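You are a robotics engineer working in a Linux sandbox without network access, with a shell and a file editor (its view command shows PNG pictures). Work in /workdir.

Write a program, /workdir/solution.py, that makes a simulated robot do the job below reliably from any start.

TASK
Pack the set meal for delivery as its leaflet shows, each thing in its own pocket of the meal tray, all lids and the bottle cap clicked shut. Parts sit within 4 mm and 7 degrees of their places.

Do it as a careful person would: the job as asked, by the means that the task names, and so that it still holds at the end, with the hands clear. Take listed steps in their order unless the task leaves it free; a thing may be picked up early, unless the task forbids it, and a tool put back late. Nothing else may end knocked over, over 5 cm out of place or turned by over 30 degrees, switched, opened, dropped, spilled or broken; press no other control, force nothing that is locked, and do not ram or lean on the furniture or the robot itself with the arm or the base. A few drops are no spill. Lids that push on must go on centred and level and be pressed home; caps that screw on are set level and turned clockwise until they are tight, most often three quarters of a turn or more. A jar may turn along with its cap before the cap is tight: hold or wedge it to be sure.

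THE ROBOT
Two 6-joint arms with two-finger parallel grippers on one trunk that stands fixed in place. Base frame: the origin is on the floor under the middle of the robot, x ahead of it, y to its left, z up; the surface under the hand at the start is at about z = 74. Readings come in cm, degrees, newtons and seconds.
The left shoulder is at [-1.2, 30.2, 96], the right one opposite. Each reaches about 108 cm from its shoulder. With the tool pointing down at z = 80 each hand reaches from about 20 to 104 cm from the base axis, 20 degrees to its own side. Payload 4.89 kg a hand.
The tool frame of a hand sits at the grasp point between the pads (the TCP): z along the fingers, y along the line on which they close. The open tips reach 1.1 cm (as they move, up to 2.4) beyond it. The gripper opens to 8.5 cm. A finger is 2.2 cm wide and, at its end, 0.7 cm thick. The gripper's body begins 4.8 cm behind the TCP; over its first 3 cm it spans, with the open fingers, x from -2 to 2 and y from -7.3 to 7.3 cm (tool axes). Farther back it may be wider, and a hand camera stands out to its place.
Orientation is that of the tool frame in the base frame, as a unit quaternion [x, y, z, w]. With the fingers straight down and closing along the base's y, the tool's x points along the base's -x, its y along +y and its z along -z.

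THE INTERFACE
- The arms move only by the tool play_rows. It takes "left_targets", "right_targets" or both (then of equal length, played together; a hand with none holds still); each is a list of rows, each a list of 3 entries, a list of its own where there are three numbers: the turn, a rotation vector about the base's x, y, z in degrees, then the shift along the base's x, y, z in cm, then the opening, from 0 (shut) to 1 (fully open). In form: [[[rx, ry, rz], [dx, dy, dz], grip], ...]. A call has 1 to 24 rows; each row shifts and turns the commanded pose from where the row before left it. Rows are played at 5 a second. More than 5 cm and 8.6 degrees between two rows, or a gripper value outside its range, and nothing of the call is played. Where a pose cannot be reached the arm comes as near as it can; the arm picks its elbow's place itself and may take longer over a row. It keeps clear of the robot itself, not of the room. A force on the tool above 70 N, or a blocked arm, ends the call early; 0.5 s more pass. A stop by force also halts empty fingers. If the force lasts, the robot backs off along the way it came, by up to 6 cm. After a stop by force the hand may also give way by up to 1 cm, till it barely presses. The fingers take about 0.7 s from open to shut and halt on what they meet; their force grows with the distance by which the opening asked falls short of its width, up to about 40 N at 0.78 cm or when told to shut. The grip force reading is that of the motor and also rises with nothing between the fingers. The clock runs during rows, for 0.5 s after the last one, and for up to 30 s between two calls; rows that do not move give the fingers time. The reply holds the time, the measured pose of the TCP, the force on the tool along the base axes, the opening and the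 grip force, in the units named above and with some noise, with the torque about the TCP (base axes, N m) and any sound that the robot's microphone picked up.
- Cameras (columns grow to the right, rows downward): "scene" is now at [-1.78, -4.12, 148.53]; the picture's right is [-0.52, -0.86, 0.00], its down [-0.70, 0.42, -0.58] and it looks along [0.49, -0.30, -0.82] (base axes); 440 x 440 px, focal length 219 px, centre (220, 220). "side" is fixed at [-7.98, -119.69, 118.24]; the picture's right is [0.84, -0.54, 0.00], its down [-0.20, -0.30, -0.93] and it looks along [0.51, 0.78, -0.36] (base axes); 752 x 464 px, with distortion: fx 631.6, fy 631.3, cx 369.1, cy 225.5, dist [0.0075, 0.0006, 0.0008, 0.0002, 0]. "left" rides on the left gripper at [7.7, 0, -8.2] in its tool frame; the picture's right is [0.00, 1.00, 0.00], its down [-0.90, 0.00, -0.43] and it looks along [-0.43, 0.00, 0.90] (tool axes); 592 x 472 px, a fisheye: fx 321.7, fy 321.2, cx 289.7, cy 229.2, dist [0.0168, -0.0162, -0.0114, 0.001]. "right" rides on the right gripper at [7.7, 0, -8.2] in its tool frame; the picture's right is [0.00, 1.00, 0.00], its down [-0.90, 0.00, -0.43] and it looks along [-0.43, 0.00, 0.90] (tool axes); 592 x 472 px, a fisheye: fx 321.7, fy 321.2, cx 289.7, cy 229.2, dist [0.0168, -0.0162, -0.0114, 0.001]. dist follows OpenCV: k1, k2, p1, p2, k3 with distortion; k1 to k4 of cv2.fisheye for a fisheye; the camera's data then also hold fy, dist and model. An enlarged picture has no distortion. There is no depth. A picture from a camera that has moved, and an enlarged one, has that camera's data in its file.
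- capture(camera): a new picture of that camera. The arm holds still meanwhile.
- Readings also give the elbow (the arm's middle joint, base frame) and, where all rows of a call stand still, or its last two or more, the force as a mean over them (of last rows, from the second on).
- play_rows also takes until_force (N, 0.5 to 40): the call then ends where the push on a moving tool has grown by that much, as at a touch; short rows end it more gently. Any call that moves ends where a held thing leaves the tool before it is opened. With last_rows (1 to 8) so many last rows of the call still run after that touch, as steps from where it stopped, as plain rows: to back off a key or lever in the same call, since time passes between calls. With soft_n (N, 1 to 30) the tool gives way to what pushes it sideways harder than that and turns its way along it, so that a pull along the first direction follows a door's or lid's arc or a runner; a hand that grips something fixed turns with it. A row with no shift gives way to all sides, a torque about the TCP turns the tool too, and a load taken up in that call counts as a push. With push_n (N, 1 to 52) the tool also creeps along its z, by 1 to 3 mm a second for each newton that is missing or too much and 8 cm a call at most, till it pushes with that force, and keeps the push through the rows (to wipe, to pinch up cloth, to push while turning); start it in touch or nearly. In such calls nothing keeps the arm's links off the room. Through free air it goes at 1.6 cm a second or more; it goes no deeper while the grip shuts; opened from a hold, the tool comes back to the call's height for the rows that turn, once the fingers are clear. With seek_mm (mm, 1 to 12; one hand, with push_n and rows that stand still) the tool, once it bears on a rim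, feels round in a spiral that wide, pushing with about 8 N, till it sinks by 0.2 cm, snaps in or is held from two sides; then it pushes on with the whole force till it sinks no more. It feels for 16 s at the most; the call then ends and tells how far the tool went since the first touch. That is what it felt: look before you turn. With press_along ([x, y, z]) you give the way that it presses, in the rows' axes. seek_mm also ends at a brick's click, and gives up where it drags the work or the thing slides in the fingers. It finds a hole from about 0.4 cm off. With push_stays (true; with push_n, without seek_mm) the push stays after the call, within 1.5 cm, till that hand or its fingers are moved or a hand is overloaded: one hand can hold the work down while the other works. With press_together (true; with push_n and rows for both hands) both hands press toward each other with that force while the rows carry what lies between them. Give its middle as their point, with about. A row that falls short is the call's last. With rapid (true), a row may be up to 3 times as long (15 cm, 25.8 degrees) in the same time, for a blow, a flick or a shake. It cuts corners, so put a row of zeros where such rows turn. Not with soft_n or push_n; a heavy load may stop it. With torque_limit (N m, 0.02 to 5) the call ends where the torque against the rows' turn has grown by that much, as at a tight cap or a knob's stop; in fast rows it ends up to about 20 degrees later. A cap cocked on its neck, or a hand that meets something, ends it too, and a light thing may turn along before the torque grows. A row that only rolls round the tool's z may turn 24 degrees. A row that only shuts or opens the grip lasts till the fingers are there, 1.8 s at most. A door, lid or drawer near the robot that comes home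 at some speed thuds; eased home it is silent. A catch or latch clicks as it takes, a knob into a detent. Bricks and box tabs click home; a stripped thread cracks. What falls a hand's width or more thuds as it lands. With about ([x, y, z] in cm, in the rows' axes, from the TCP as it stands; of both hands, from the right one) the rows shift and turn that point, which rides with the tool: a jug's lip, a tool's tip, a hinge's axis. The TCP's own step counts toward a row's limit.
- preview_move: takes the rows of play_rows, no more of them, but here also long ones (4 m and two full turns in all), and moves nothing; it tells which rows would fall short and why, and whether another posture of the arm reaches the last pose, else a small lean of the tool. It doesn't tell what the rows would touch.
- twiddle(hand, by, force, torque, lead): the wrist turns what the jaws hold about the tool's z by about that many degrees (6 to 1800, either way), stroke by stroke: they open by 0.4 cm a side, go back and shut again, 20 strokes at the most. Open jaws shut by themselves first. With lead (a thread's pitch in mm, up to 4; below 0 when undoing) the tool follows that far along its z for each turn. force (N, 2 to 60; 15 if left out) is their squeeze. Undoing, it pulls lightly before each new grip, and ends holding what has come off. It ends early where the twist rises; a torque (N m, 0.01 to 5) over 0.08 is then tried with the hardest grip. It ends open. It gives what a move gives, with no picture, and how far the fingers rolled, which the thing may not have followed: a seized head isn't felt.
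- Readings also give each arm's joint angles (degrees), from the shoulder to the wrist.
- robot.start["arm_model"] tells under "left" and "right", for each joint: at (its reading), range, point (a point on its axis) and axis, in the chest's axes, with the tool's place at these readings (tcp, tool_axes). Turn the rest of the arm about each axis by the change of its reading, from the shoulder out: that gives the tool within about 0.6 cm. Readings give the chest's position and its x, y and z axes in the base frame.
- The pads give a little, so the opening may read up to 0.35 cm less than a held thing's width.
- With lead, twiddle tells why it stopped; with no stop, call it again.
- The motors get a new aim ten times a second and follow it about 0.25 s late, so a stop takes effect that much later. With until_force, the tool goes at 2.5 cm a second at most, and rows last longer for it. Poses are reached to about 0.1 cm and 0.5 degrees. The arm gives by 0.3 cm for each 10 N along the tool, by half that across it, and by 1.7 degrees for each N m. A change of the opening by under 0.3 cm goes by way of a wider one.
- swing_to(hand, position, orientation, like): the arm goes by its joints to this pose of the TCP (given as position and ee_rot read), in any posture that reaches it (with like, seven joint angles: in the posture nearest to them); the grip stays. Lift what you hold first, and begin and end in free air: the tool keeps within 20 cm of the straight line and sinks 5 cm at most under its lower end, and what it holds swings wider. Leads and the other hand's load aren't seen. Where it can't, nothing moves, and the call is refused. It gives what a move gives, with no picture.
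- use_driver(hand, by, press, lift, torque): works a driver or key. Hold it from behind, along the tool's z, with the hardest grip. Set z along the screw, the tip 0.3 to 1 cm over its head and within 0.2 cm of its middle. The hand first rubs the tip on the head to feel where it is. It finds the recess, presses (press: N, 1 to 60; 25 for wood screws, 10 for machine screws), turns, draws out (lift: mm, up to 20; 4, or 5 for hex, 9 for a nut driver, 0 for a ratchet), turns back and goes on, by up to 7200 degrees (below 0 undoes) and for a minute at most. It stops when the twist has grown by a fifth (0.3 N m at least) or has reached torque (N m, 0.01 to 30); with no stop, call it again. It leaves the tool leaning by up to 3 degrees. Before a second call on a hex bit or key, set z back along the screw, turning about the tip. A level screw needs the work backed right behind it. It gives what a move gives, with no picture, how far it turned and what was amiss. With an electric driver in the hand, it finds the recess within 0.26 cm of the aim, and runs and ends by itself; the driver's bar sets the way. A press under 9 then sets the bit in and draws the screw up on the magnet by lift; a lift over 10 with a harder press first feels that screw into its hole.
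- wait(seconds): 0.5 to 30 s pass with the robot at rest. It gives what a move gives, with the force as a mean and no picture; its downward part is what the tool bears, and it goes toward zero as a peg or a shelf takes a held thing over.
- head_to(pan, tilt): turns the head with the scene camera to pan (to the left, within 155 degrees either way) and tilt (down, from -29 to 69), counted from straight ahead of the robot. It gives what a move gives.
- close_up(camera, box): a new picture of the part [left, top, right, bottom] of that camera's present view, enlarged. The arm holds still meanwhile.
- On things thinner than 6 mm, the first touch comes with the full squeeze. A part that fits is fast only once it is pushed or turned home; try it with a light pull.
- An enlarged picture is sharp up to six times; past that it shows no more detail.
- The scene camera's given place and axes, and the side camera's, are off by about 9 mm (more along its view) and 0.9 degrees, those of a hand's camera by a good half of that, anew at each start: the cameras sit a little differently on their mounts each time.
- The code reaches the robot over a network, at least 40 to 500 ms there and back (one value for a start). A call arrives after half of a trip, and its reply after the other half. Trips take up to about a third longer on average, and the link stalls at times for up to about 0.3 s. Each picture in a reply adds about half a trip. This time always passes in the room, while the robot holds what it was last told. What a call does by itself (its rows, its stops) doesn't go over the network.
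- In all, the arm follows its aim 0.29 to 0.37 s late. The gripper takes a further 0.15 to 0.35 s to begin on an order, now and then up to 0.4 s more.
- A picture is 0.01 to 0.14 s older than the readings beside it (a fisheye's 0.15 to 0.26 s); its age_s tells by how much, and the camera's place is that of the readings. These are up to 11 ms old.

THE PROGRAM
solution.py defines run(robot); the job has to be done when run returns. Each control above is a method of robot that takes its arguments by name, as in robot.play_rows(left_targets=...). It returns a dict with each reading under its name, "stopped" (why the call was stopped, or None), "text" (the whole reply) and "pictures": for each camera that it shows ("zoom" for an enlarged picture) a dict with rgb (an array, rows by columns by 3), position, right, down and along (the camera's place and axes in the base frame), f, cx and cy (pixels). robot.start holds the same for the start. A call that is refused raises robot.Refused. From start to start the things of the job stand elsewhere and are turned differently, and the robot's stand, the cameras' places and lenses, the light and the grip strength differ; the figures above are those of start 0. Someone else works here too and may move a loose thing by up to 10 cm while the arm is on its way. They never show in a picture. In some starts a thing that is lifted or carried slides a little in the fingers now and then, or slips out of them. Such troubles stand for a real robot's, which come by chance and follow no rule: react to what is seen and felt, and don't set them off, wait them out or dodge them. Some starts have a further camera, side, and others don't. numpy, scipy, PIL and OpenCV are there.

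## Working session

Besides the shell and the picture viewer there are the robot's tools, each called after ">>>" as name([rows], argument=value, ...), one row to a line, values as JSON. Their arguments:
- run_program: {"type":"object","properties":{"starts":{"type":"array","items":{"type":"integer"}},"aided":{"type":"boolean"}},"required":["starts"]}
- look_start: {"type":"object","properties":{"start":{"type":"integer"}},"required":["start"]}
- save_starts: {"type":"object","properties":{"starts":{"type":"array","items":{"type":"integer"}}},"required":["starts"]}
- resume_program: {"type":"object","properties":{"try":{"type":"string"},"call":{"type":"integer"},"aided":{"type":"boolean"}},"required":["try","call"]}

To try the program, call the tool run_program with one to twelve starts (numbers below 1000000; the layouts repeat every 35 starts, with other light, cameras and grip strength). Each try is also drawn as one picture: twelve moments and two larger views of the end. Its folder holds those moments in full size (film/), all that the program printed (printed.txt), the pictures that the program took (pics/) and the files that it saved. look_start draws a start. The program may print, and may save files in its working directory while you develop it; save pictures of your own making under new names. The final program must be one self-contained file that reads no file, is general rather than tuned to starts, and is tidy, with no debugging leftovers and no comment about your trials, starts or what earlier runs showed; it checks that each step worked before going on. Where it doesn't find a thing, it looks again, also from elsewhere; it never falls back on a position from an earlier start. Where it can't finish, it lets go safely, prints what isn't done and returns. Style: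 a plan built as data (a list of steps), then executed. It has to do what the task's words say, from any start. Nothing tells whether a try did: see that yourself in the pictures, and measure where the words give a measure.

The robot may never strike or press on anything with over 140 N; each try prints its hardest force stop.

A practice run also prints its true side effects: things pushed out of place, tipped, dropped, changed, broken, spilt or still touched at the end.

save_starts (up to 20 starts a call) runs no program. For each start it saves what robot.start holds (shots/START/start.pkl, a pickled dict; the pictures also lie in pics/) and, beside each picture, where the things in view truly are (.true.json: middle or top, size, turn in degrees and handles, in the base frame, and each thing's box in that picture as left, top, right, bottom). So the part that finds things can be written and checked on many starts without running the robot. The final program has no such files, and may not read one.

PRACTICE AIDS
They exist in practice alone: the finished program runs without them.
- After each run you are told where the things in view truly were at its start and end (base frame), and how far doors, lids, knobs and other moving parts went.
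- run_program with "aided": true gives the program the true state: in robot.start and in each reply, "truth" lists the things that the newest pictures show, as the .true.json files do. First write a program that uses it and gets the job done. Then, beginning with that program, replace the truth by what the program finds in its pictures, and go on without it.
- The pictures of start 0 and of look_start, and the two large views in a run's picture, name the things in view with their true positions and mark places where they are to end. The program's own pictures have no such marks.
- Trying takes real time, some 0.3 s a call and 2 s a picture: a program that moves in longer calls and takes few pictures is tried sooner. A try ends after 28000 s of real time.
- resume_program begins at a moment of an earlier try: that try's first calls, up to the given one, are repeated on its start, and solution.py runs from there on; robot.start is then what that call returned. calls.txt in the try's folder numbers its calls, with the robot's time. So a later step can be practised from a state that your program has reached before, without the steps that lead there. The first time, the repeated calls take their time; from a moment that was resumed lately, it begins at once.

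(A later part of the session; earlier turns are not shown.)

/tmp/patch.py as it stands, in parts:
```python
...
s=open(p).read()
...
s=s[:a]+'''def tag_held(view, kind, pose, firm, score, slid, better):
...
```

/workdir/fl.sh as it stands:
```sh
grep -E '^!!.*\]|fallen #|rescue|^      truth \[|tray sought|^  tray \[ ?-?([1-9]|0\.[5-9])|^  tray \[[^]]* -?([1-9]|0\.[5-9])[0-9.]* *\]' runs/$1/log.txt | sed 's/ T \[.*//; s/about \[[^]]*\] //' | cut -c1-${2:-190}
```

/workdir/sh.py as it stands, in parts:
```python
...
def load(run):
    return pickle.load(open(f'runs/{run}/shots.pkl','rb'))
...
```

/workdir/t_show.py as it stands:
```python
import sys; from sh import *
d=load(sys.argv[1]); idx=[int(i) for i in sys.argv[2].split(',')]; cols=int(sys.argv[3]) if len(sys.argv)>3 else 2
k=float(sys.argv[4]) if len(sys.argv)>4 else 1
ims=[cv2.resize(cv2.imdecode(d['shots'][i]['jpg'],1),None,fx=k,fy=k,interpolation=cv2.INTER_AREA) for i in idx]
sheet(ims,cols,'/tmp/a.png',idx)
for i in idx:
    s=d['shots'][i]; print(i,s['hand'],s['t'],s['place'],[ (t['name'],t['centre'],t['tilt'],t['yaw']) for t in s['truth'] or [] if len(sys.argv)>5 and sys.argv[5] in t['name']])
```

```bash
cd /workdir; sh fl.sh 023_start140 230 | sed -n 1,200p | grep -n -i -A400 seaweed | cut -c1-220 | head -90
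```

```text
14:!! DROP seaweed [ 59.45 -57.03  79.55] 4.67
15:  fallen #59 seaweed [(0.62, 0.29, [58.8, -57.8, 76.9], 2), (0.63, 0.28, [59.2, -57.5, 76.5], 12)] ('lying', np.float64(0.43), [59.5, -57.9, 75.4], 113)
16-      truth [([59.2, -57.9, 76.6], 90, 71.0)]
17:  fallen #64 seaweed [(0.62, 0.31, [59.2, -57.5, 76.5], 12), (0.6, 0.3, [58.8, -57.7, 76.8], 2)] ('lying', np.float64(0.43), [59.5, -57.9, 75.5], 67)
18-      truth [([59.2, -57.9, 76.6], 90, 71.0)]
19:  fallen #77 seaweed [(0.62, 0.3, [59.2, -57.5, 76.6], 12), (0.58, 0.23, [58.5, -57.8, 77.1], 11)] ('lying', np.float64(0.43), [59.4, -57.9, 75.5], 114)
20-      truth [([59.2, -57.9, 76.6], 90, 71.0)]
21:  fallen #82 seaweed [(0.6, 0.31, [58.9, -57.7, 76.7], 3), (0.62, 0.28, [59.4, -57.6, 76.7], 9)] ('lying', np.float64(0.43), [59.3, -57.9, 75.4], 113)
22-      truth [([59.2, -57.9, 76.6], 90, 71.0)]
23:  fallen #87 seaweed [(0.62, 0.39, [58.8, -57.4, 77.2], 9), (0.53, 0.22, [58.9, -57.8, 77.4], 25)] ('lying', np.float64(0.47), [58.9, -57.5, 76.3], 111)
24-      truth [([59.2, -57.9, 76.6], 90, 71.0)]
25-  rescue right [ 58.76 -57.64  78.97] yaw -109 lean 9 roll -0.04 5.2 7.0 
26-  rescued w 4.52 [ 0.13 -0.01  0.02] yaw 0.23 F [-0.23  0.36  1.34]
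27:!! the fallen seaweed was not gripped [ 58.89 -57.65  78.99] 4.52
28:  fallen #93 seaweed [(0.6, 0.31, [58.5, -57.6, 76.7], 3), (0.61, 0.23, [59.0, -57.4, 76.5], 15)] ('lying', np.float64(0.43), [59.0, -57.7, 75.4], 114)
29-      truth [([58.8, -57.7, 76.6], 90, 71.0)]
30:  fallen #99 seaweed [(0.6, 0.3, [58.5, -57.5, 76.7], 3), (0.62, 0.27, [59.1, -57.5, 76.7], 10)] ('lying', np.float64(0.42), [59.2, -57.9, 75.4], 114)
31-      truth [([58.8, -57.7, 76.6], 90, 71.0)]
32:  fallen #105 seaweed [(0.63, 0.38, [58.4, -57.7, 76.6], 4), (0.61, 0.3, [58.4, -57.6, 76.9], 2)] ('lying', np.float64(0.42), [58.9, -57.6, 75.4], 113)
33-      truth [([58.8, -57.7, 76.6], 90, 71.0)]
34:  fallen #113 seaweed [(0.74, 0.45, [45.0, -51.1, 77.3], 3), (0.72, 0.27, [45.5, -50.8, 77.1], 14)] ('lying', np.float64(0.43), [45.4, -51.2, 77.0], 114)
35-      truth [([45.4, -51.1, 77.0], 90, 93.0)]
36-  rescue right [ 44.97 -51.05  79.13] yaw -87 lean -2 roll 0.04 5.2 7.0 
37-  rescued w 4.47 [-0.12 -0.01  0.09] yaw 0.12 F [0.03 0.05 0.05]
38:!! the fallen seaweed was not gripped [ 44.85 -51.06  79.22] 4.47
39:  fallen #119 seaweed [(0.72, 0.33, [45.0, -51.0, 77.0], 14), (0.65, 0.34, [44.4, -51.0, 77.2], 12)] ('lying', np.float64(0.44), [45.0, -51.3, 77.1], 113)
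40-      truth [([45.0, -51.1, 77.0], 90, 93.0)]
41-  rescue right [ 44.62 -51.14  78.77] yaw -84 lean 2 roll 0.23 5.2 7.0 
42-  rescued w 4.96 [0.13 0.19 0.3 ] yaw 0.17 F [-0.36  0.24  2.79]
43:  fallen #126 seaweed [(0.64, 0.35, [59.2, -57.4, 76.8], 3), (0.65, 0.31, [59.2, -57.3, 76.8], 2)] ('lying', np.float64(0.43), [60.2, -57.3, 75.8], 68)
44-      truth [([59.7, -57.3, 76.6], 90, 90.0)]
45-  rescue right [ 59.18 -57.32  78.63] yaw -90 lean -3 roll 0.00 5.2 7.0 
46-  rescued w 4.50 [-0.   -0.03  0.32] yaw 0.21 F [-0.14 -0.12  0.01]
47:!! the fallen seaweed was not gripped [ 59.18 -57.35  78.95] 4.5
48:  fallen #132 seaweed [(0.66, 0.33, [58.7, -57.3, 76.8], 2), (0.65, 0.33, [58.7, -57.3, 76.8], 1)] ('lying', np.float64(0.44), [58.9, -56.7, 76.4], 74)
49-      truth [([59.2, -57.3, 76.6], 90, 90.0)]
50-  rescue right [ 58.76 -57.34  78.94] yaw 0 lean 1 roll 0.02 2.2 4.0 
51-  rescued w 2.23 [0.07 0.18 0.01] yaw 0.16 F [-0.18 -0.1   0.51]
52:  fallen #139 seaweed [(0.66, 0.36, [59.6, -57.0, 76.8], 1), (0.61, 0.22, [60.5, -57.4, 76.6], 12)] ('lying', np.float64(0.43), [60.1, -56.8, 76.3], 89)
53-      truth [([60.0, -57.1, 76.6], 90, 90.0)]
54-  rescue right [ 59.59 -57.08  78.61] yaw -89 lean 1 roll -0.00 5.2 7.0 
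55-  rescued w 4.49 [0.06 0.05 0.06] yaw -0.03 F [-0.16 -0.04  0.09]
56:!! the fallen seaweed was not gripped [ 59.65 -57.03  78.67] 4.49
57:  fallen #145 seaweed [(0.65, 0.34, [59.2, -57.1, 76.8], 2), (0.6, 0.34, [59.8, -56.8, 76.8], 11)] ('lying', np.float64(0.42), [59.4, -56.5, 76.4], 74)
58-      truth [([59.6, -57.1, 76.6], 90, 91.0)]
59-  rescue right [ 59.18 -57.14  78.93] yaw 1 lean -1 roll 0.02 2.2 4.0 
60-  rescued w 2.20 [-0.1   0.01  0.07] yaw 0.16 F [ 0.08 -0.04  0.19]
61:  fallen #152 seaweed [(0.66, 0.36, [59.6, -57.2, 76.8], 1), (0.64, 0.25, [60.3, -57.3, 76.8], 4)] ('lying', np.float64(0.43), [60.0, -56.7, 76.6], 69)
62-      truth [([60.0, -57.3, 76.6], 90, 90.0)]
63-  rescue right [ 59.56 -57.25  78.97] yaw 0 lean -1 roll 0.02 2.2 4.0 
64-  rescued w 2.20 [0.27 0.15 0.06] yaw -0.08 F [-0.05  0.07  0.15]
65:  fallen #159 seaweed [(0.65, 0.35, [59.5, -57.0, 76.8], 1), (0.64, 0.29, [59.5, -57.1, 76.9], 4)] ('lying', np.float64(0.43), [60.0, -56.8, 76.3], 113)
66-      truth [([60.0, -57.0, 76.6], 90, 90.0)]
67-  rescue right [ 59.51 -57.03  78.98] yaw 1 lean -0 roll 0.02 2.2 4.0 
68-  rescued w 2.18 [0.22 0.12 0.02] yaw -0.34 F [ 0.35 -0.02  0.54]
69:  fallen #166 seaweed [(0.65, 0.33, [59.5, -57.2, 76.8], 1), (0.64, 0.29, [60.1, -57.3, 76.8], 3)] ('lying', np.float64(0.43), [59.9, -56.8, 76.4], 82)
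70-      truth [([60.0, -57.3, 76.6], 90, 90.0)]
71-  rescue right [ 59.54 -57.24  78.98] yaw 0 lean -0 roll 0.02 2.2 4.0 
72-  rescued w 2.19 [-0.2  -0.09  0.18] yaw 0.33 F [ 0.05 -0.04  0.02]
73:  fallen #173 seaweed [(0.66, 0.36, [59.4, -57.1, 76.8], 1), (0.66, 0.35, [59.4, -57.1, 76.8], 3)] ('lying', np.float64(0.43), [59.8, -56.5, 76.4], 72)
74-      truth [([59.9, -57.2, 76.6], 90, 90.0)]
75-  rescue right [ 59.42 -57.19  78.6 ] yaw -89 lean 1 roll 0.00 5.2 7.0 
76-  rescued w 4.47 [-0.08 -0.09 -0.06] yaw -0.28 F [ 0.1  -0.03 -0.02]
77:!! the fallen seaweed was not gripped [ 59.34 -57.28  78.54] 4.47
78-!! DROP cap [ 57.28 -57.39  80.59] 4.31
79-  fallen #180 cap [(0.64, 0.42, [55.5, -55.5, 74.8], 90), (0.61, 0.31, [55.5, -55.5, 74.8], 85)] ('lying', np.float64(0.64), [55.4, -55.6, 75.3], 85)
80-  rescue right [ 55.99 -56.38  76.33] yaw 82 lean -30 roll 0.39 1.75 2.75 
81-  rescued w 0.00 [ 0.22 -0.61  0.93] yaw -0.33 F [-0.04 -0.65  0.96]
82-!! the fallen cap was not gripped [ 56.21 -56.99  77.26] 0.0
83-  fallen #186 cap [(0.65, 0.33, [55.1, -54.6, 74.8], 13), (0.56, 0.25, [55.2, -54.6, 75.0], 98)] ('lying', np.float64(0.61), [55.0, -54.6, 75.3], 79)
84-  rescue right [ 54.68 -54.78  76.73] yaw -86 lean 5 roll 0.20 1.75 3.55 
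85-  rescued w 0.00 [-0.75 -0.48  4.23] yaw -0.31 F [-0.05  0.12 -0.02]
86-!! the fallen cap was not gripped [ 53.93 -55.26  80.96] 0.0
87-  fallen #192 cap [(0.64, 0.5, [55.0, -54.6, 75.0], 87), (0.63, 0.32, [55.0, -54.6, 75.0], 86)] ('lying', np.float64(0.65), [54.9, -54.6, 75.3], 94)
88-  rescue right [ 54.61 -56.29  76.51] yaw 58 lean -27 roll 0.47 1.75 3.55 
89-  rescued w 0.01 [ 0.17 -0.71  0.96] yaw -0.01 F [0.05 0.   1.6 ]
90-!! the fallen cap was not gripped [ 54.78 -57.    77.47] 0.01
91-  fallen #198 cap [(0.61, 0.48, [55.0, -54.4, 75.0], 86), (0.61, 0.24, [55.2, -54.6, 75.2], 86)] ('lying', np.float64(0.63), [55.0, -54.4, 75.2], 97)
92-  rescue right [ 54.43 -55.98  76.64] yaw 55 lean -26 roll 0.35 1.75 3.55 
93-  rescued w 0.00 [ 0.1 -0.5  0.9] yaw -0.02 F [-0.48 -1.34  3.48]
94-!! the fallen cap was not gripped [ 54.53 -56.48  77.54] 0.0
95-  fallen #204 cap [(0.62, 0.45, [55.0, -54.3, 75.0], 90), (0.59, 0.23, [54.5, -54.3, 74.5], 95)] ('lying', np.float64(0.62), [54.9, -54.4, 75.2], 88)
96-  rescue right [ 54.75 -55.59  76.49] yaw 54 lean -22 roll 0.48 1.75 3.55 
97-  rescued w 0.00 [ 0.23 -0.56  1.08] yaw 0.27 F [-0.11 -1.1   2.12]
98-!! the fallen cap was not gripped [ 54.98 -56.15  77.57] 0.0
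99-  fallen #210 cap [(0.58, 0.49, [54.7, -54.0, 74.9], 90), (0.39, 0.37, [54.6, -53.9, 74.9], 21)] ('lying', np.float64(0.58), [54.6, -54.1, 75.3], 80)
100-  rescue right [ 54.55 -55.18  76.51] yaw 56 lean -22 roll 0.45 1.75 2.75 
101-  rescued w 0.00 [ 0.14 -0.52  1.01] yaw 0.11 F [ 0.18 -1.64  4.62]
102-!! the fallen cap was not gripped [ 54.69 -55.7   77.52] 0.0
103-  fallen #216 cap [(0.55, 0.38, [54.3, -53.7, 74.9], 15), (0.55, 0.27, [53.5, -53.9, 74.7], 97)] ('lying', np.float64(0.6), [54.3, -53.9, 75.1], 99)
```

```bash
cd /workdir; grep -n "did not get through" runs/023_start1*/log.txt | head; grep -n -B14 -A6 -m1 "did not get through" runs/023_start153/log.txt | cut -c1-330; echo; grep -n -B14 -A12 -m1 "did not get through" runs/023_start146/log.txt | cut -c1-330
```

```text
runs/023_start146/log.txt:74:!! the right arm did not get through (None)
runs/023_start153/log.txt:159:!! the right arm did not get through (None)
runs/023_start153/log.txt:161:!! the right arm did not get through (None)
runs/023_start153/log.txt:163:!! the right arm did not get through (None)
runs/023_start153/log.txt:165:!! the right arm did not get through (None)
runs/023_start153/log.txt:167:!! the right arm did not get through (None)
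runs/023_start153/log.txt:169:!! the right arm did not get through (None)
runs/023_start153/log.txt:171:!! the right arm did not get through (None)
runs/023_start153/log.txt:173:!! the right arm did not get through (None)
145-  set down [ 0.06 -0.14  0.15] yaw 0.44 F [-0.1  1.   0.5] T [0.0, -0.01, 0.02] clicks 0
146-  fallen #142 cap about [ 30.1 -52.8] [(0.67, 0.56, [30.0, -52.2, 74.9], 88), (0.67, 0.54, [30.0, -52.1, 74.9], 88)] ('lying', np.float64(0.67), [29.9, -52.1, 75.3], 91)
147-  rescue right [ 30.47 -52.08  76.35] yaw -185 lean -20 roll 0.08 1.75 3.55 
148-  rescued w 0.00 [1.49 0.19 3.9 ] yaw 0.01 F [-0.11 -0.3   0.81] T [-0.04, -0.01, 0.01] clicks 0
149-!! the fallen cap was not gripped [ 31.96 -51.89  80.25] 0.0
150-!! the fallen cap was not gripped
151-  fallen #148 cap about [ 31.84 -51.79] [(0.64, 0.52, [30.0, -52.2, 75.0], 85), (0.55, 0.34, [30.1, -52.1, 75.1], 79)] ('lying', np.float64(0.67), [30.0, -52.3, 75.5], 104)
152-  rescue right [ 30.38 -52.22  77.06] yaw -3 lean 15 roll 0.00 1.75 3.55 AS IT RESTS
153-  rescued w 1.73 [ 0.15 -0.1   0.11] yaw 0.34 F [0.16 0.15 0.47] T [-0.01, -0.01, 0.03] clicks 0
154-  set down at [ 30.1 -52.8] 30.0
155-  set down [-0.05  0.13  0.1 ] yaw -0.20 F [ 0.5  0.2 -0.2] T [0.01, -0.01, 0.0] clicks 0
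156-  fallen #155 cap about [ 30.1 -52.8] [(0.66, 0.55, [30.2, -52.7, 74.9], 86), (0.62, 0.42, [30.3, -52.6, 75.0], 83)] ('lying', np.float64(0.68), [30.2, -52.7, 75.2], 101)
157-  rescue right [ 28.92 -53.96  76.19] yaw -150 lean 56 roll -0.35 1.75 3.55 
158-     > 1650.4  ["right hand out of reach, approached as far as the arm can: row 12 (row 12: the arm would meet the robot's body; short by 0.1 cm and 4.0 degrees)"]
159:!! the right arm did not get through (None)
160-     > 1651.9  ["right hand out of reach, approached as far as the arm can: row 1 (row 1: the arm would meet the robot's body; short by 1.7 cm and 0.0 degrees)"]
161-!! the right arm did not get through (None)
162-     > 1653.4  ["right hand out of reach, approached as far as the arm can: row 1 (row 1: the arm would meet the robot's body; short by 2.0 cm and 0.0 degrees)"]
163-!! the right arm did not get through (None)
164-     > 1654.9  ["right hand out of reach, approached as far as the arm can: row 1 (row 1: the arm would meet the robot's body; short by 2.1 cm and 0.0 degrees)"]
165-!! the right arm did not get through (None)

60-      truth held [ 0.07 -0.03  0.02] tilt 0
61-  tray [-0.01 -0.14] 0.05 0.95 250
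62-  hover [-0.03  0.03  1.49] yaw 0.08 F [ 0.6  0.1 -0.3] T [0.01, 0.0, 0.02] clicks 0
63-  lowered [-0.09  0.01 -0.  ] yaw 0.08 F [-0.7  0.7 10.2] T [-0.02, 0.03, 0.01] clicks 0
64-  placed #65 [ 63.66 -33.46] [-0.09  0.04] 0.0 fit 0.48 | truth [-0.06  0.06]  tilt 0 z 74.4
65-== soy into its pocket  right lean 0 turn 0 [0.   0.   3.98] cost 0.59 t 640.0
66-  pick #66 [ 61.51 -24.25] [-0.02  0.16] 0.0 fit 0.38 | truth [-0.11  0.05]  tilt 0 z 74.0
67-  gripped 2.38 2.4 [-0.15 -0.01  0.01] [-0.03  0.01  0.  ]
68-!! DROP soy [ 60.99 -24.93  79.35] 4.86
69-!! DROP soy
70-  fallen #71 soy about [ 61.1  -25.07] [(0.34, 0.2, [64.6, -30.7, 77.2], 64), (0.32, 0.2, [61.0, -25.6, 76.1], 64)] ('lying', np.float64(0.6), [61.4, -25.9, 75.7], 93)
71-      truth [([61.2, -25.8, 75.2], 90, -71.0)]
72-  rescue right [ 62.3  -25.    76.74] yaw -160 lean -41 roll 0.45 2.4 4.2 
73-     > 729.9  ['right hand out of reach, approached as far as the arm can: row 1 (row 1: joint 6 at its end (1 is at the shoulder); short by 1.3 cm and 8.0 degrees)']
74:!! the right arm did not get through (None)
75-spotted [('cutlery', [62.5, -71.2], 0.93), ('carrot', [53.8, -24.2], 0.91), ('omelette', [47.0, -74.7], 0.89), ('yoghurt', [74.3, -0.9], 0.88), ('cap', [39.3, -79.2], 0.88), ('rice', [54.8, -62.4], 0.87), ('kimchi', [32.8, -34.4], 0.85), ('spinach', [37.8, -10.2], 0.85), ('roll', [39.5, -68.7], 0.83), ('cup lid', [68.3, -17.9
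76-!! the soy is out of reach
77-== seaweed into its pocket  right lean 0 turn -90 [0.   0.   4.05] cost 0.58 t 788.6
78-  pick #86 [ 32.71 -80.07] [-0.06  0.1 ] -2.5 fit 0.66 | truth [0.09 0.07] -0.5 tilt 0 z 74.0
79-  gripped 5.21 5.2 [0.16 0.06 0.11] [-0.01 -0.08  0.04]
80-     > 823.2  ['the right wrist leant on something, up to 9 N']
81-!! DROP seaweed [ 63.03 -25.37  79.44] 7.81
82-!! DROP seaweed
83-  fallen #91 seaweed about [ 63.14 -25.41] [(0.45, 0.36, [66.6, -26.5, 76.3], 31), (0.43, 0.3, [66.8, -26.2, 76.6], 39)] ('lying', np.float64(0.56), [66.1, -25.8, 75.4], 67)
84-      truth [([65.8, -25.5, 75.9], 113, -17.0)]
85-  rescue right [ 64.6  -25.38  77.14] yaw -16 lean -15 roll -0.02 5.2 7.0 
86-  rescued w 5.25 [-0.16  0.07  0.06] yaw -0.09 F [-0.15 -0.02  0.08] T [0.04, -0.03, 0.01] clicks 0
```

```bash
cd /workdir; grep -n -B3 -A1 -E "rescued w 0.00 \[ ?-?[0-9.]+ +-?[0-9.]+ +(3|4)\.[0-9]" runs/023_start1*/log.txt | cut -c1-300; cat t_resc.py; cat src/d_find2.py
```

```text
runs/023_start140/log.txt-177-!! the fallen cap was not gripped
runs/023_start140/log.txt-178-  fallen #186 cap about [ 56.22 -56.94] [(0.65, 0.33, [55.1, -54.6, 74.8], 13), (0.56, 0.25, [55.2, -54.6, 75.0], 98)] ('lying', np.float64(0.61), [55.0, -54.6, 75.3], 79)
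runs/023_start140/log.txt-179-  rescue right [ 54.68 -54.78  76.73] yaw -86 lean 5 roll 0.20 1.75 3.55 
runs/023_start140/log.txt:180:  rescued w 0.00 [-0.75 -0.48  4.23] yaw -0.31 F [-0.05  0.12 -0.02] T [0.0, 0.01, 0.03] clicks 0
runs/023_start140/log.txt-181-!! the fallen cap was not gripped [ 53.93 -55.26  80.96] 0.0
--
runs/023_start153/log.txt-145-  set down [ 0.06 -0.14  0.15] yaw 0.44 F [-0.1  1.   0.5] T [0.0, -0.01, 0.02] clicks 0
runs/023_start153/log.txt-146-  fallen #142 cap about [ 30.1 -52.8] [(0.67, 0.56, [30.0, -52.2, 74.9], 88), (0.67, 0.54, [30.0, -52.1, 74.9], 88)] ('lying', np.float64(0.67), [29.9, -52.1, 75.3], 91)
runs/023_start153/log.txt-147-  rescue right [ 30.47 -52.08  76.35] yaw -185 lean -20 roll 0.08 1.75 3.55 
runs/023_start153/log.txt:148:  rescued w 0.00 [1.49 0.19 3.9 ] yaw 0.01 F [-0.11 -0.3   0.81] T [-0.04, -0.01, 0.01] clicks 0
runs/023_start153/log.txt-149-!! the fallen cap was not gripped [ 31.96 -51.89  80.25] 0.0
from t_route import *
import time
R=Room(Tray(np.array([60.,-40]),0,75.6)); R.depth[:]=20; R.set_heights(np.zeros_like(R.heights)); A=list(fake(0).values())
for a in A: a.calibrated=True
for name,rest in (('cap',ON_ITS_SIDE),('cap',turn3('x',180)),('beans',turn3('x',85)),('soy',ON_ITS_SIDE),('yoghurt',ON_ITS_SIDE),('seaweed',ON_ITS_SIDE)):
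  k=KINDS[name]
  for xy in ((60,-10),(90,-10),(60,-27.3+k.length/2+1.2)):
    o=[]; t0=time.time()
    for yaw in range(0,360,60):
        ax=turn3('z',yaw)@rest; pose=Pose(lift3(np.array(xy,float),74)-ax@k.middle,ax); pose=pose.raised(74-pose.carry(k.corners())[:,2].min())
        g=rescue_grasp(R,A,k,pose); w=''
        if not g: g=rescue_grasp(R,A,*as_it_rests(k,pose)); w='*'
        if not g: o.append('--'); continue
        arm,goal,L,op=g; seat=R.seat(R.steps_for(k)[0])
        def useful(stop):
            rest = stop.pose @ (goal @ L.pose).inverse() @ pose
            return best_grasp(R, A, stop, seat) if rest.axes[2, 2] > 0.9 else rescue_grasp(R, A, k, rest)
        stop=next(filter(useful,stopovers(R,arm,L,goal.place[:2],seat)),None)
        o.append('%s%s l%.0f/%.0f z%.2f/%.2f d%s'%(w,arm.hand[0],goal.lean,(L.pose.inverse()).lean,goal.carry(fingertips(L.span))[:,2].min()-74,L.pose.inverse().carry(fingertips(L.span))[:,2].min(),stop and round(length(stop.xy-xy))))
    print(name,xy,' | '.join(o),'%.0fs'%(time.time()-t0),flush=True)


# ---------------------------------------------------------------- things that have fallen

FALL_RADIUS = 13.0
LEAST_SURENESS = 0.6
ON_ITS_SIDE = turn3("x", 90)


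def turned_about(point, pose, turn):
    """The pose after a turn about a point, both given in its own frame."""
    return pose @ Pose(point - turn @ point, turn)


class Block:
    """Layers one above another: what several views agree on in the space over a part of the table."""
    RISE = 0.3

    def __init__(self, views, centre, half):
        self.grid = Grid(centre, half, 0.25)
        layers = [Layer(views, self.grid, TABLE + self.RISE * k) for k in range(42)]
        self.edges = np.array([cv2.GaussianBlur(layer.edges, (0, 0), 0.7) for layer in layers])
        self.colours, self.seen = np.array([layer.colours for layer in layers]), np.array([layer.seen for layer in layers])

    def index(self, poses, points):
        points = poses.place[:, None] + points @ poses.axes.swapaxes(1, 2)
        levels = np.round((points[..., 2] - TABLE) / self.RISE).astype(int)
        return np.clip(levels, 0, len(self.seen) - 1), *self.grid.index(points[..., :2])

    def matcher(self, kind, lying):
        """A function that tells how well a thing's faces, or its sides, fit in each of many poses (0 to 1)."""
        parts = []
        for face in kind.sides if lying else kind.faces:
            def own(flat, face=face):
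                return lift3(flat, face.out) @ ON_ITS_SIDE + (0, 0, face.z) if lying else lift3(flat, face.z)

            rim, normals = outline(face.length, face.width, step=(face.length + face.width) / 14)
            margin = 0.25 * (face.width or face.length)
            coloured = colour_match(self.colours, face.colour) * self.seen
            parts.append((face, coloured, own(rim), own(rim + normals @ turn2(90)) - own(rim),
                          own(0.6 * rim[::2]), own((rim + margin * normals)[1::2])))

        def match(poses):
            score = 1.0
            for face, coloured, rim, tangents, core, halo in parts:
                double = -heading(2 * bearing(tangents @ poses.axes.swapaxes(1, 2)))
                crisp = np.maximum((self.edges[self.index(poses, rim)] * double).sum(2).mean(1), 0)
                blob = coloured[self.index(poses, core)].mean(1) - 0.5 * face.apart * coloured[self.index(poses, halo)].mean(1)
                score *= crisp if kind.see_through else crisp ** face.crisp * np.maximum(blob, 0.03) ** (1 - face.crisp)
            return score ** (1 / len(parts))
        return match


def possible(kind, poses, known):
    """For each pose, whether a thing could rest so: not steeply high up, not inside another, and not as one that is known."""
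    middle, upness = poses.place + poses.axes @ kind.middle, np.abs(poses.axes[..., 2, 2])
    lowest = (poses.place[..., 2, None] + poses.axes[..., 2, :] @ kind.corners()[::2].T).min(-1) - TABLE
    free = (lowest > -0.6) & np.where(upness < 0.4, bool(kind.sides), (upness > 0.82) | (lowest < TRAY_TOP + 0.6))
    for thing in known:
        free &= (thing.gap(middle[..., :2]) > -0.4) | (middle[..., 2] - min(kind.height, kind.narrow) / 2 > thing.top - 1.0)
        if thing.kind is kind:
            free &= length(poses.place - thing.pose.place) > 1.5
    return free


def guess_poses(block, kind, lying, known):
    """The likeliest poses of a thing that may lean any way and rest at any height, with their matches, best first."""
    random, match = np.random.default_rng(0), block.matcher(kind, lying)
    rest, middle = (ON_ITS_SIDE, kind.middle) if lying else (np.eye(3), np.array([0, 0, kind.faces[0].z]))
    lowest = TABLE + (kind.narrow / 2 if lying else middle[2]) - 0.3
    steepest = 0.83 if kind.see_through else 0.4 if lying and kind.slender else 0.7
    tipping = np.degrees(np.arcsin(np.minimum(4.5 / np.array([kind.narrow, kind.length]), steepest)))
    low = np.r_[block.grid.centre - FALL_RADIUS, lowest, -180, -tipping[::-1]]
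    high = np.r_[block.grid.centre + FALL_RADIUS, lowest + 5.5, 180, tipping[::-1]]

    def poses_of(x):
        axes = Rotation.from_euler("ZYX", x[:, 3:], degrees=True).as_matrix() @ rest
        return Pose(x[:, :3] - axes @ middle, axes)

    def scores_of(x):
        poses = poses_of(x)
        return match(poses) * possible(kind, poses, known)

    def best_of(x):
        x = np.clip(x, low, high)
        return x[np.arange(len(x)), scores_of(x.reshape(-1, 6)).reshape(len(x), -1).argmax(1)]

    guesses = np.vstack([best_of(random.uniform(low, high, (20, 1500, 6))) for _ in range(20)])
    for spread in np.geomspace(1.0, 0.12, 10):
        jitter = random.normal(size=(len(guesses), 60, 6)) * spread * np.r_[0.8, 0.8, 0.8, 60 / kind.length, tipping[::-1] / 3]
        jitter[:, 0] = 0
        guesses = best_of(guesses[:, None] + jitter)
    scores, found = scores_of(guesses), []
    for _ in range(16):
        best = scores.argmax()
        found.append((poses_of(guesses)[best], scores[best]))
        scores[length(guesses[:, :3] - guesses[best, :3]) < 0.7] = -1
    return found


def polish(views, kind, pose):
    """Lays a thing's rings onto the edges in all views, letting it shift and lean any way; returns its pose and its fit."""
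    pivot = pose.carry(np.array([0, 0, kind.faces[0].z]))
    shifts, turns = 0.4 * np.eye(6)[:3], np.hstack([np.zeros((3, 3)), pose.axes.T])[:3 if kind.width else 2]
    for freedoms in (shifts,) if pose.axes[2, 2] > 0.8 else (2 * shifts, 12 * turns, shifts):
        pose, _ = fit_thing(views, kind, pose, freedoms, pivot, scopes=(1.0,))
    for _ in range(2):
        pose, fit = fit_thing(views, kind, pose, np.vstack([shifts, 5 * turns]), pivot, scopes=())
    return pose, fit


def find_fallen(views, kind, centre, known):
    """The likeliest pose of a thing that has fallen about this place, and how sure that is (1 for a clear sight)."""
    block = Block(views, centre, FALL_RADIUS + kind.length / 2)
    known = [thing for thing in known if thing.gap(centre) < 1.5 * FALL_RADIUS]
    guesses, fits = guess_poses(block, kind, False, known), []
    lying = guess_poses(block, kind, True, known)[:3] if kind.sides else []
    if not kind.slender:
        guesses += [(turned_about(kind.middle, pose, turn), match) for pose, match in lying for turn in turn3("y", range(0, 360, 45))]
    for guess, match in guesses:
        pose, fit = polish(views, kind, guess)
        slope = wrap(np.degrees(np.arccos(pose.axes[2, 2].clip(-1, 1))), 90)
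        if possible(kind, pose, known):
            fits.append((fit * match * np.exp(-(slope / (14 * kind.length)) ** 2), fit, pose))
    _, fit, pose = max(fits, key=lambda fit: fit[0], default=(0, 0, None))
    tag_fallen(kind, len(views), centre, known, sorted(fits, key=lambda f: -f[0]), *(lying[0] if lying else (None, 0)))  #dbg
    if kind.slender and fit / CLEAR_FIT < lying[0][1] / CLEAR_MATCH:
        return lying[0][0], lying[0][1] / CLEAR_MATCH
    if pose and shows_hollow(views, kind, pose):
        pose = turned_about(kind.middle, pose, turn3("x", 180))
    return pose, fit / CLEAR_FIT
```

```bash
cd /workdir; sh fl.sh 023_start153 230 | grep -n -i -A400 "DROP seaweed" | cut -c1-200 | head -70; grep -h "^     >" runs/02[0-3]_*/log.txt | sed 's/^ *> [0-9.]* //; s/[0-9.]\+/N/g' | sort | uniq -c | sort -rn | head -30
```

```text
14:!! DROP seaweed [ 30.09 -58.56  79.38] 4.66
15-  fallen #54 seaweed [(0.67, 0.31, [30.3, -58.5, 76.8], 3), (0.66, 0.31, [30.5, -58.9, 76.8], 2)] ('lying', np.float64(0.45), [30.2, -58.6, 75.5], 113)
16-      truth [([30.4, -58.8, 76.6], 90, -161.0)]
17-  fallen #59 seaweed [(0.66, 0.41, [30.2, -58.5, 76.8], 3), (0.67, 0.31, [30.3, -58.2, 76.7], 6)] ('lying', np.float64(0.45), [30.1, -58.6, 75.5], 66)
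18-      truth [([30.4, -58.8, 76.6], 90, -161.0)]
19-  rescue right [ 30.27 -58.46  78.95] yaw -70 lean -1 roll -0.05 2.2 4.0 
20-  rescued w 2.20 [ 0.08 -0.17 -0.08] yaw -0.22 F [-0.21  0.18  0.47]
21-  fallen #66 seaweed [(0.64, 0.45, [29.9, -58.7, 76.9], 3), (0.65, 0.4, [30.4, -58.8, 77.0], 11)] ('lying', np.float64(0.36), [30.4, -59.1, 76.6], 111)
22-      truth [([29.9, -59.1, 76.6], 90, 150.0)]
23-  rescue right [ 30.04 -58.68  78.65] yaw -30 lean 3 roll -0.01 5.2 7.0 
24-  rescued w 4.50 [-0.1  -0.32 -0.05] yaw 0.25 F [-0.16 -0.04  0.1 ]
25-!! the fallen seaweed was not gripped [ 29.94 -59.    78.6 ] 4.5
26-  fallen #72 seaweed [(0.64, 0.45, [29.9, -58.6, 76.8], 4), (0.65, 0.4, [30.4, -58.8, 76.9], 11)] ('lying', np.float64(0.35), [30.4, -59.1, 77.0], 113)
27-      truth [([29.9, -59.0, 76.6], 90, 150.0)]
28-  rescue right [ 30.05 -58.63  78.62] yaw -29 lean 3 roll -0.02 5.2 7.0 
29-  rescued w 4.53 [-0.14 -0.15  0.08] yaw 0.02 F [0.05 0.1  0.19]
30-!! the fallen seaweed was not gripped [ 29.91 -58.78  78.7 ] 4.53
31-  fallen #78 seaweed [(0.65, 0.42, [30.4, -58.7, 76.9], 11), (0.64, 0.35, [30.3, -58.6, 76.9], 9)] ('lying', np.float64(0.36), [30.5, -58.8, 76.6], 110)
32-      truth [([30.0, -58.9, 76.6], 90, 151.0)]
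33-  rescue right [ 30.26 -58.53  78.94] yaw -29 lean 4 roll -0.02 5.2 7.0 
34-  rescued w 4.52 [-0.1  -0.19 -0.17] yaw -0.00 F [0.12 0.09 0.2 ]
35-!! the fallen seaweed was not gripped [ 30.16 -58.72  78.77] 4.52
36-  fallen #84 seaweed [(0.65, 0.45, [30.1, -58.3, 76.8], 3), (0.66, 0.4, [30.5, -58.5, 76.9], 12)] ('lying', np.float64(0.36), [30.5, -58.7, 76.6], 110)
37-      truth [([30.1, -58.7, 76.6], 90, 151.0)]
38-  rescue right [ 30.19 -58.31  78.62] yaw -28 lean 3 roll -0.02 5.2 7.0 
39-  rescued w 4.53 [-0.11  0.05 -0.28] yaw -0.03 F [-0.09  0.    0.33]
40-!! the fallen seaweed was not gripped [ 30.08 -58.26  78.34] 4.53
41-  fallen #90 seaweed [(0.66, 0.35, [30.7, -58.1, 77.1], 11), (0.56, 0.22, [30.0, -58.7, 77.1], 8)] ('lying', np.float64(0.35), [30.7, -58.4, 76.6], 112)
42-      truth [([30.3, -58.4, 76.6], 90, 152.0)]
43-  rescue right [ 30.55 -58.06  79.08] yaw -29 lean 4 roll 0.05 5.2 7.0 
44-  rescued w 4.54 [0.01 0.15 0.04] yaw 0.07 F [-0.09  0.17  0.11]
45-!! the fallen seaweed was not gripped [ 30.56 -57.91  79.12] 4.54
46-  fallen #96 seaweed [(0.65, 0.38, [31.0, -57.6, 77.0], 11), (0.52, 0.27, [31.0, -57.1, 77.2], 22)] ('lying', np.float64(0.35), [31.0, -57.7, 76.4], 108)
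47-      truth [([30.6, -57.9, 76.6], 90, 151.0)]
48-  rescue right [ 30.86 -57.54  78.98] yaw -29 lean 4 roll 0.01 5.2 7.0 
49-  rescued w 4.51 [-0.16 -0.05  0.06] yaw -0.37 F [-0.16 -0.02  0.18]
50-!! the fallen seaweed was not gripped [ 30.7  -57.59  79.04] 4.51
51-  fallen #102 seaweed [(0.65, 0.47, [30.7, -57.2, 76.9], 3), (0.65, 0.39, [31.2, -57.3, 77.0], 11)] ('lying', np.float64(0.36), [31.2, -57.4, 76.5], 69)
52-      truth [([30.7, -57.6, 76.6], 90, 151.0)]
53-  rescue right [ 30.84 -57.18  78.65] yaw -28 lean 3 roll -0.02 5.2 7.0 
54-  rescued w 4.51 [-0.11  0.13 -0.11] yaw -0.07 F [ 0.09 -0.12  0.11]
55-!! the fallen seaweed was not gripped [ 30.73 -57.05  78.54] 4.51
56-  fallen #108 seaweed [(0.63, 0.39, [31.0, -56.8, 76.8], 4), (0.64, 0.36, [31.5, -56.9, 77.1], 12)] ('lying', np.float64(0.36), [31.5, -57.0, 76.5], 68)
57-      truth [([31.0, -57.2, 76.6], 90, 152.0)]
58-  rescue right [ 31.07 -56.82  78.64] yaw -28 lean 4 roll -0.02 5.2 7.0 
59-  rescued w 4.53 [ 0.07 -0.08 -0.01] yaw -0.19 F [-0.1  -0.18 -0.13]
60-!! the fallen seaweed was not gripped [ 31.14 -56.9   78.63] 4.53
61-  fallen #114 seaweed [(0.63, 0.51, [31.3, -56.6, 76.9], 4), (0.64, 0.4, [31.6, -56.6, 77.0], 11)] ('lying', np.float64(0.36), [31.5, -56.9, 76.3], 108)
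62-      truth [([31.1, -56.9, 76.6], 90, 152.0)]
63-  rescue right [ 31.41 -56.62  78.92] yaw -28 lean 11 roll 0.00 5.2 7.0 
64-  rescued w 4.46 [ 0.05 -0.07 -0.04] yaw -0.13 F [ 0.04 -0.03 -0.04]
65-!! the fallen seaweed was not gripped [ 31.46 -56.69  78.88] 4.46
66-!! DROP cap [ 30.19 -49.02  81.6 ] 4.24
67-  fallen #121 cap [(0.69, 0.53, [29.5, -51.9, 74.9], 90), (0.62, 0.39, [29.5, -51.8, 74.9], 82)] ('lying', np.float64(0.69), [29.5, -52.0, 75.2], 91)
68-  rescue right [ 28.69 -53.44  76.24] yaw -115 lean 60 roll 0.06 1.75 3.55 
69-  rescued w 1.77 [-0.18 -0.01  0.26] yaw 0.30 F [ 0.02 -0.09  0.22]
70-  fallen #128 cap [(0.89, 0.52, [30.1, -52.4, 74.8], 2), (0.58, 0.4, [30.1, -52.2, 74.4], 85)] ('lying', np.float64(0.61), [30.0, -52.4, 75.4], 90)
71-  rescue right [ 29.04 -53.8   76.3 ] yaw -127 lean 62 roll -0.00 1.75 3.55 
72-  rescued w 1.70 [-0.25  0.1   0.06] yaw -0.25 F [-0.14  0.04 -0.1 ]
73-  fallen #135 cap [(0.72, 0.4, [30.0, -52.7, 74.8], 11), (0.67, 0.4, [30.1, -52.7, 75.0], 88)] ('lying', np.float64(0.67), [30.0, -52.8, 75.2], 84)
74-  rescue right [ 30.26 -52.67  77.04] yaw 10 lean 19 roll 0.00 1.75 3.55 
75-  rescued w 2.17 [ 0.18 -0.11  0.14] yaw -0.14 F [ 0.16 -0.06 -0.06]
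76-  fallen #142 cap [(0.67, 0.56, [30.0, -52.2, 74.9], 88), (0.67, 0.54, [30.0, -52.1, 74.9], 88)] ('lying', np.float64(0.67), [29.9, -52.1, 75.3], 91)
77-  rescue right [ 30.47 -52.08  76.35] yaw -185 lean -20 roll 0.08 1.75 3.55 
78-  rescued w 0.00 [1.49 0.19 3.9 ] yaw 0.01 F [-0.11 -0.3   0.81]
79-!! the fallen cap was not gripped [ 31.96 -51.89  80.25] 0.0
80-  fallen #148 cap [(0.64, 0.52, [30.0, -52.2, 75.0], 85), (0.55, 0.34, [30.1, -52.1, 75.1], 79)] ('lying', np.float64(0.67), [30.0, -52.3, 75.5], 104)
81-  rescue right [ 30.38 -52.22  77.06] yaw -3 lean 15 roll 0.00 1.75 3.55 AS IT RESTS
82-  rescued w 1.73 [ 0.15 -0.1   0.11] yaw 0.34 F [0.16 0.15 0.47]
83-  fallen #155 cap [(0.66, 0.55, [30.2, -52.7, 74.9], 86), (0.62, 0.42, [30.3, -52.6, 75.0], 83)] ('lying', np.float64(0.68), [30.2, -52.7, 75.2], 101)
     47 stopped in row N (right hand): touch ['heard: snap']
     41  ['the right tool went since the first touch: [N, -N, N]']
     30  ['heard: snap']
     12 stopped in row N (left hand): touch ['heard: snap']
     10  ['the right tool went since the first touch: [N, N, N]']
     10  ["right hand out of reach, approached as far as the arm can: row N (row N: the arm would meet the robot's body; short by N cm and N degrees)"]
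      7 stopped in row N (right hand): the held thing left the tool []
      6  ['the right tool went since the first touch: [N, N, -N]']
      4  ['the right tool went since the first touch: [-N, N, -N]']
      3 stopped in row N (right hand): it sank and bears again, or is held from two sides ['the right tool went since the first touch: [N, -N, -N]', 'heard: snap']
      3 stopped in row N (right hand): it sank and bears again, or is held from two sides ['the right tool went since the first touch: [-N, -N, -N]']
      3 stopped in row N (right hand): it sank and bears again, or is held from two sides ['the right tool went since the first touch: [-N, -N, -N]', 'heard: snap']
      2 stopped in row N (right hand): it sank and bears again, or is held from two sides ['the right tool went since the first touch: [-N, N, -N]']
      2  ['the right wrist leant on something, up to N N']
      1 stopped in row N (right hand): it sank and bears again, or is held from two sides ['the right tool went since the first touch: [N, N, -N]']
      1 stopped in row N (right hand): it sank and bears again, or is held from two sides ['the right tool went since the first touch: [N, N, -N]', 'heard: snap']
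      1 stopped in row N (right hand): it sank and bears again, or is held from two sides ['the right tool went since the first touch: [N, -N, -N]']
      1 stopped in row N (left hand): the held thing left the tool []
      1 stopped in row N (left hand): it sank and bears again, or is held from two sides ['the left tool went since the first touch: [-N, N, -N]', 'heard: snap']
      1  ['the right tool went since the first touch: [-N, N, N]']
      1  ['the left tool went since the first touch: [N, N, -N]']
      1  ['right hand out of reach, approached as far as the arm can: row N (row N: joint N at its end (N is at the shoulder); short by N cm and N degrees)']
      1  ['heard: thud']
```

```bash
cd /workdir; ls runs/023_start153 | head; python - <<'E'
import pickle
d=pickle.load(open('runs/023_start153/shots.pkl','rb'))
for i in (142,143,144): s=d['shots'][i]; print(i,s['t'],s['place'],s['width'])
E
head -c 600 runs/023_start153/calls.txt
```

```text
calls.txt
film
film.png
log.txt
pics
printed.txt
shots.pkl
solution.py
142 1489.5 [ 30.07 -52.73  90.  ] 8.54
143 1518.7 [ 31.9  -51.97  80.17] 3.68
144 1533.1 [ 31.96 -51.84  90.05] 8.55
1 6.4 s play_rows
2 8.3 s play_rows
3 10.5 s play_rows
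4 13.0 s play_rows
5 13.4 s capture
6 18.3 s play_rows
7 18.7 s capture
8 22.8 s play_rows
9 23.2 s capture
10 29.3 s play_rows
11 33.0 s play_rows
12 33.4 s capture
13 37.6 s play_rows
14 38.0 s capture
15 43.2 s play_rows
16 43.6 s capture
17 46.5 s play_rows
18 46.9 s capture
19 49.8 s play_rows
20 50.2 s capture
21 53.0 s play_rows
22 53.5 s capture
23 56.3 s play_rows
24 56.7 s capture
25 62.6 s play_rows
26 63.0 s capture
27 69.1 s play_rows
28 72.8 s play_rows
29 73.2 s capture
30 76.0 s play_rows
31 76.4 s capture
32 79.5 s play_ro
```

```bash
cd /workdir; awk '$2>1512 && $2<1530' runs/023_start153/calls.txt; python - <<'E'
import pickle
d=pickle.load(open('runs/023_start140/shots.pkl','rb'))
for i in (186,187,188): s=d['shots'][i]; print(i,s['t'],s['place'],s['width'])
E
python t_show.py 023_start153 143 1 1.0 2>&1 | tail -2
```

```text
490 1516.7 s play_rows
491 1518.7 s play_rows
492 1519.2 s capture
493 1520.8 s play_rows
494 1522.2 s play_rows
495 1524.1 s play_rows
496 1525.7 s play_rows
497 1528.0 s play_rows
186 1673.6 [ 56.34 -56.87  90.04] 8.51
187 1699.8 [ 53.87 -55.08  80.97] 3.62
188 1713.8 [ 53.9  -55.33  89.96] 8.52
143 right 1518.7 [ 31.9  -51.97  80.17] []
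```

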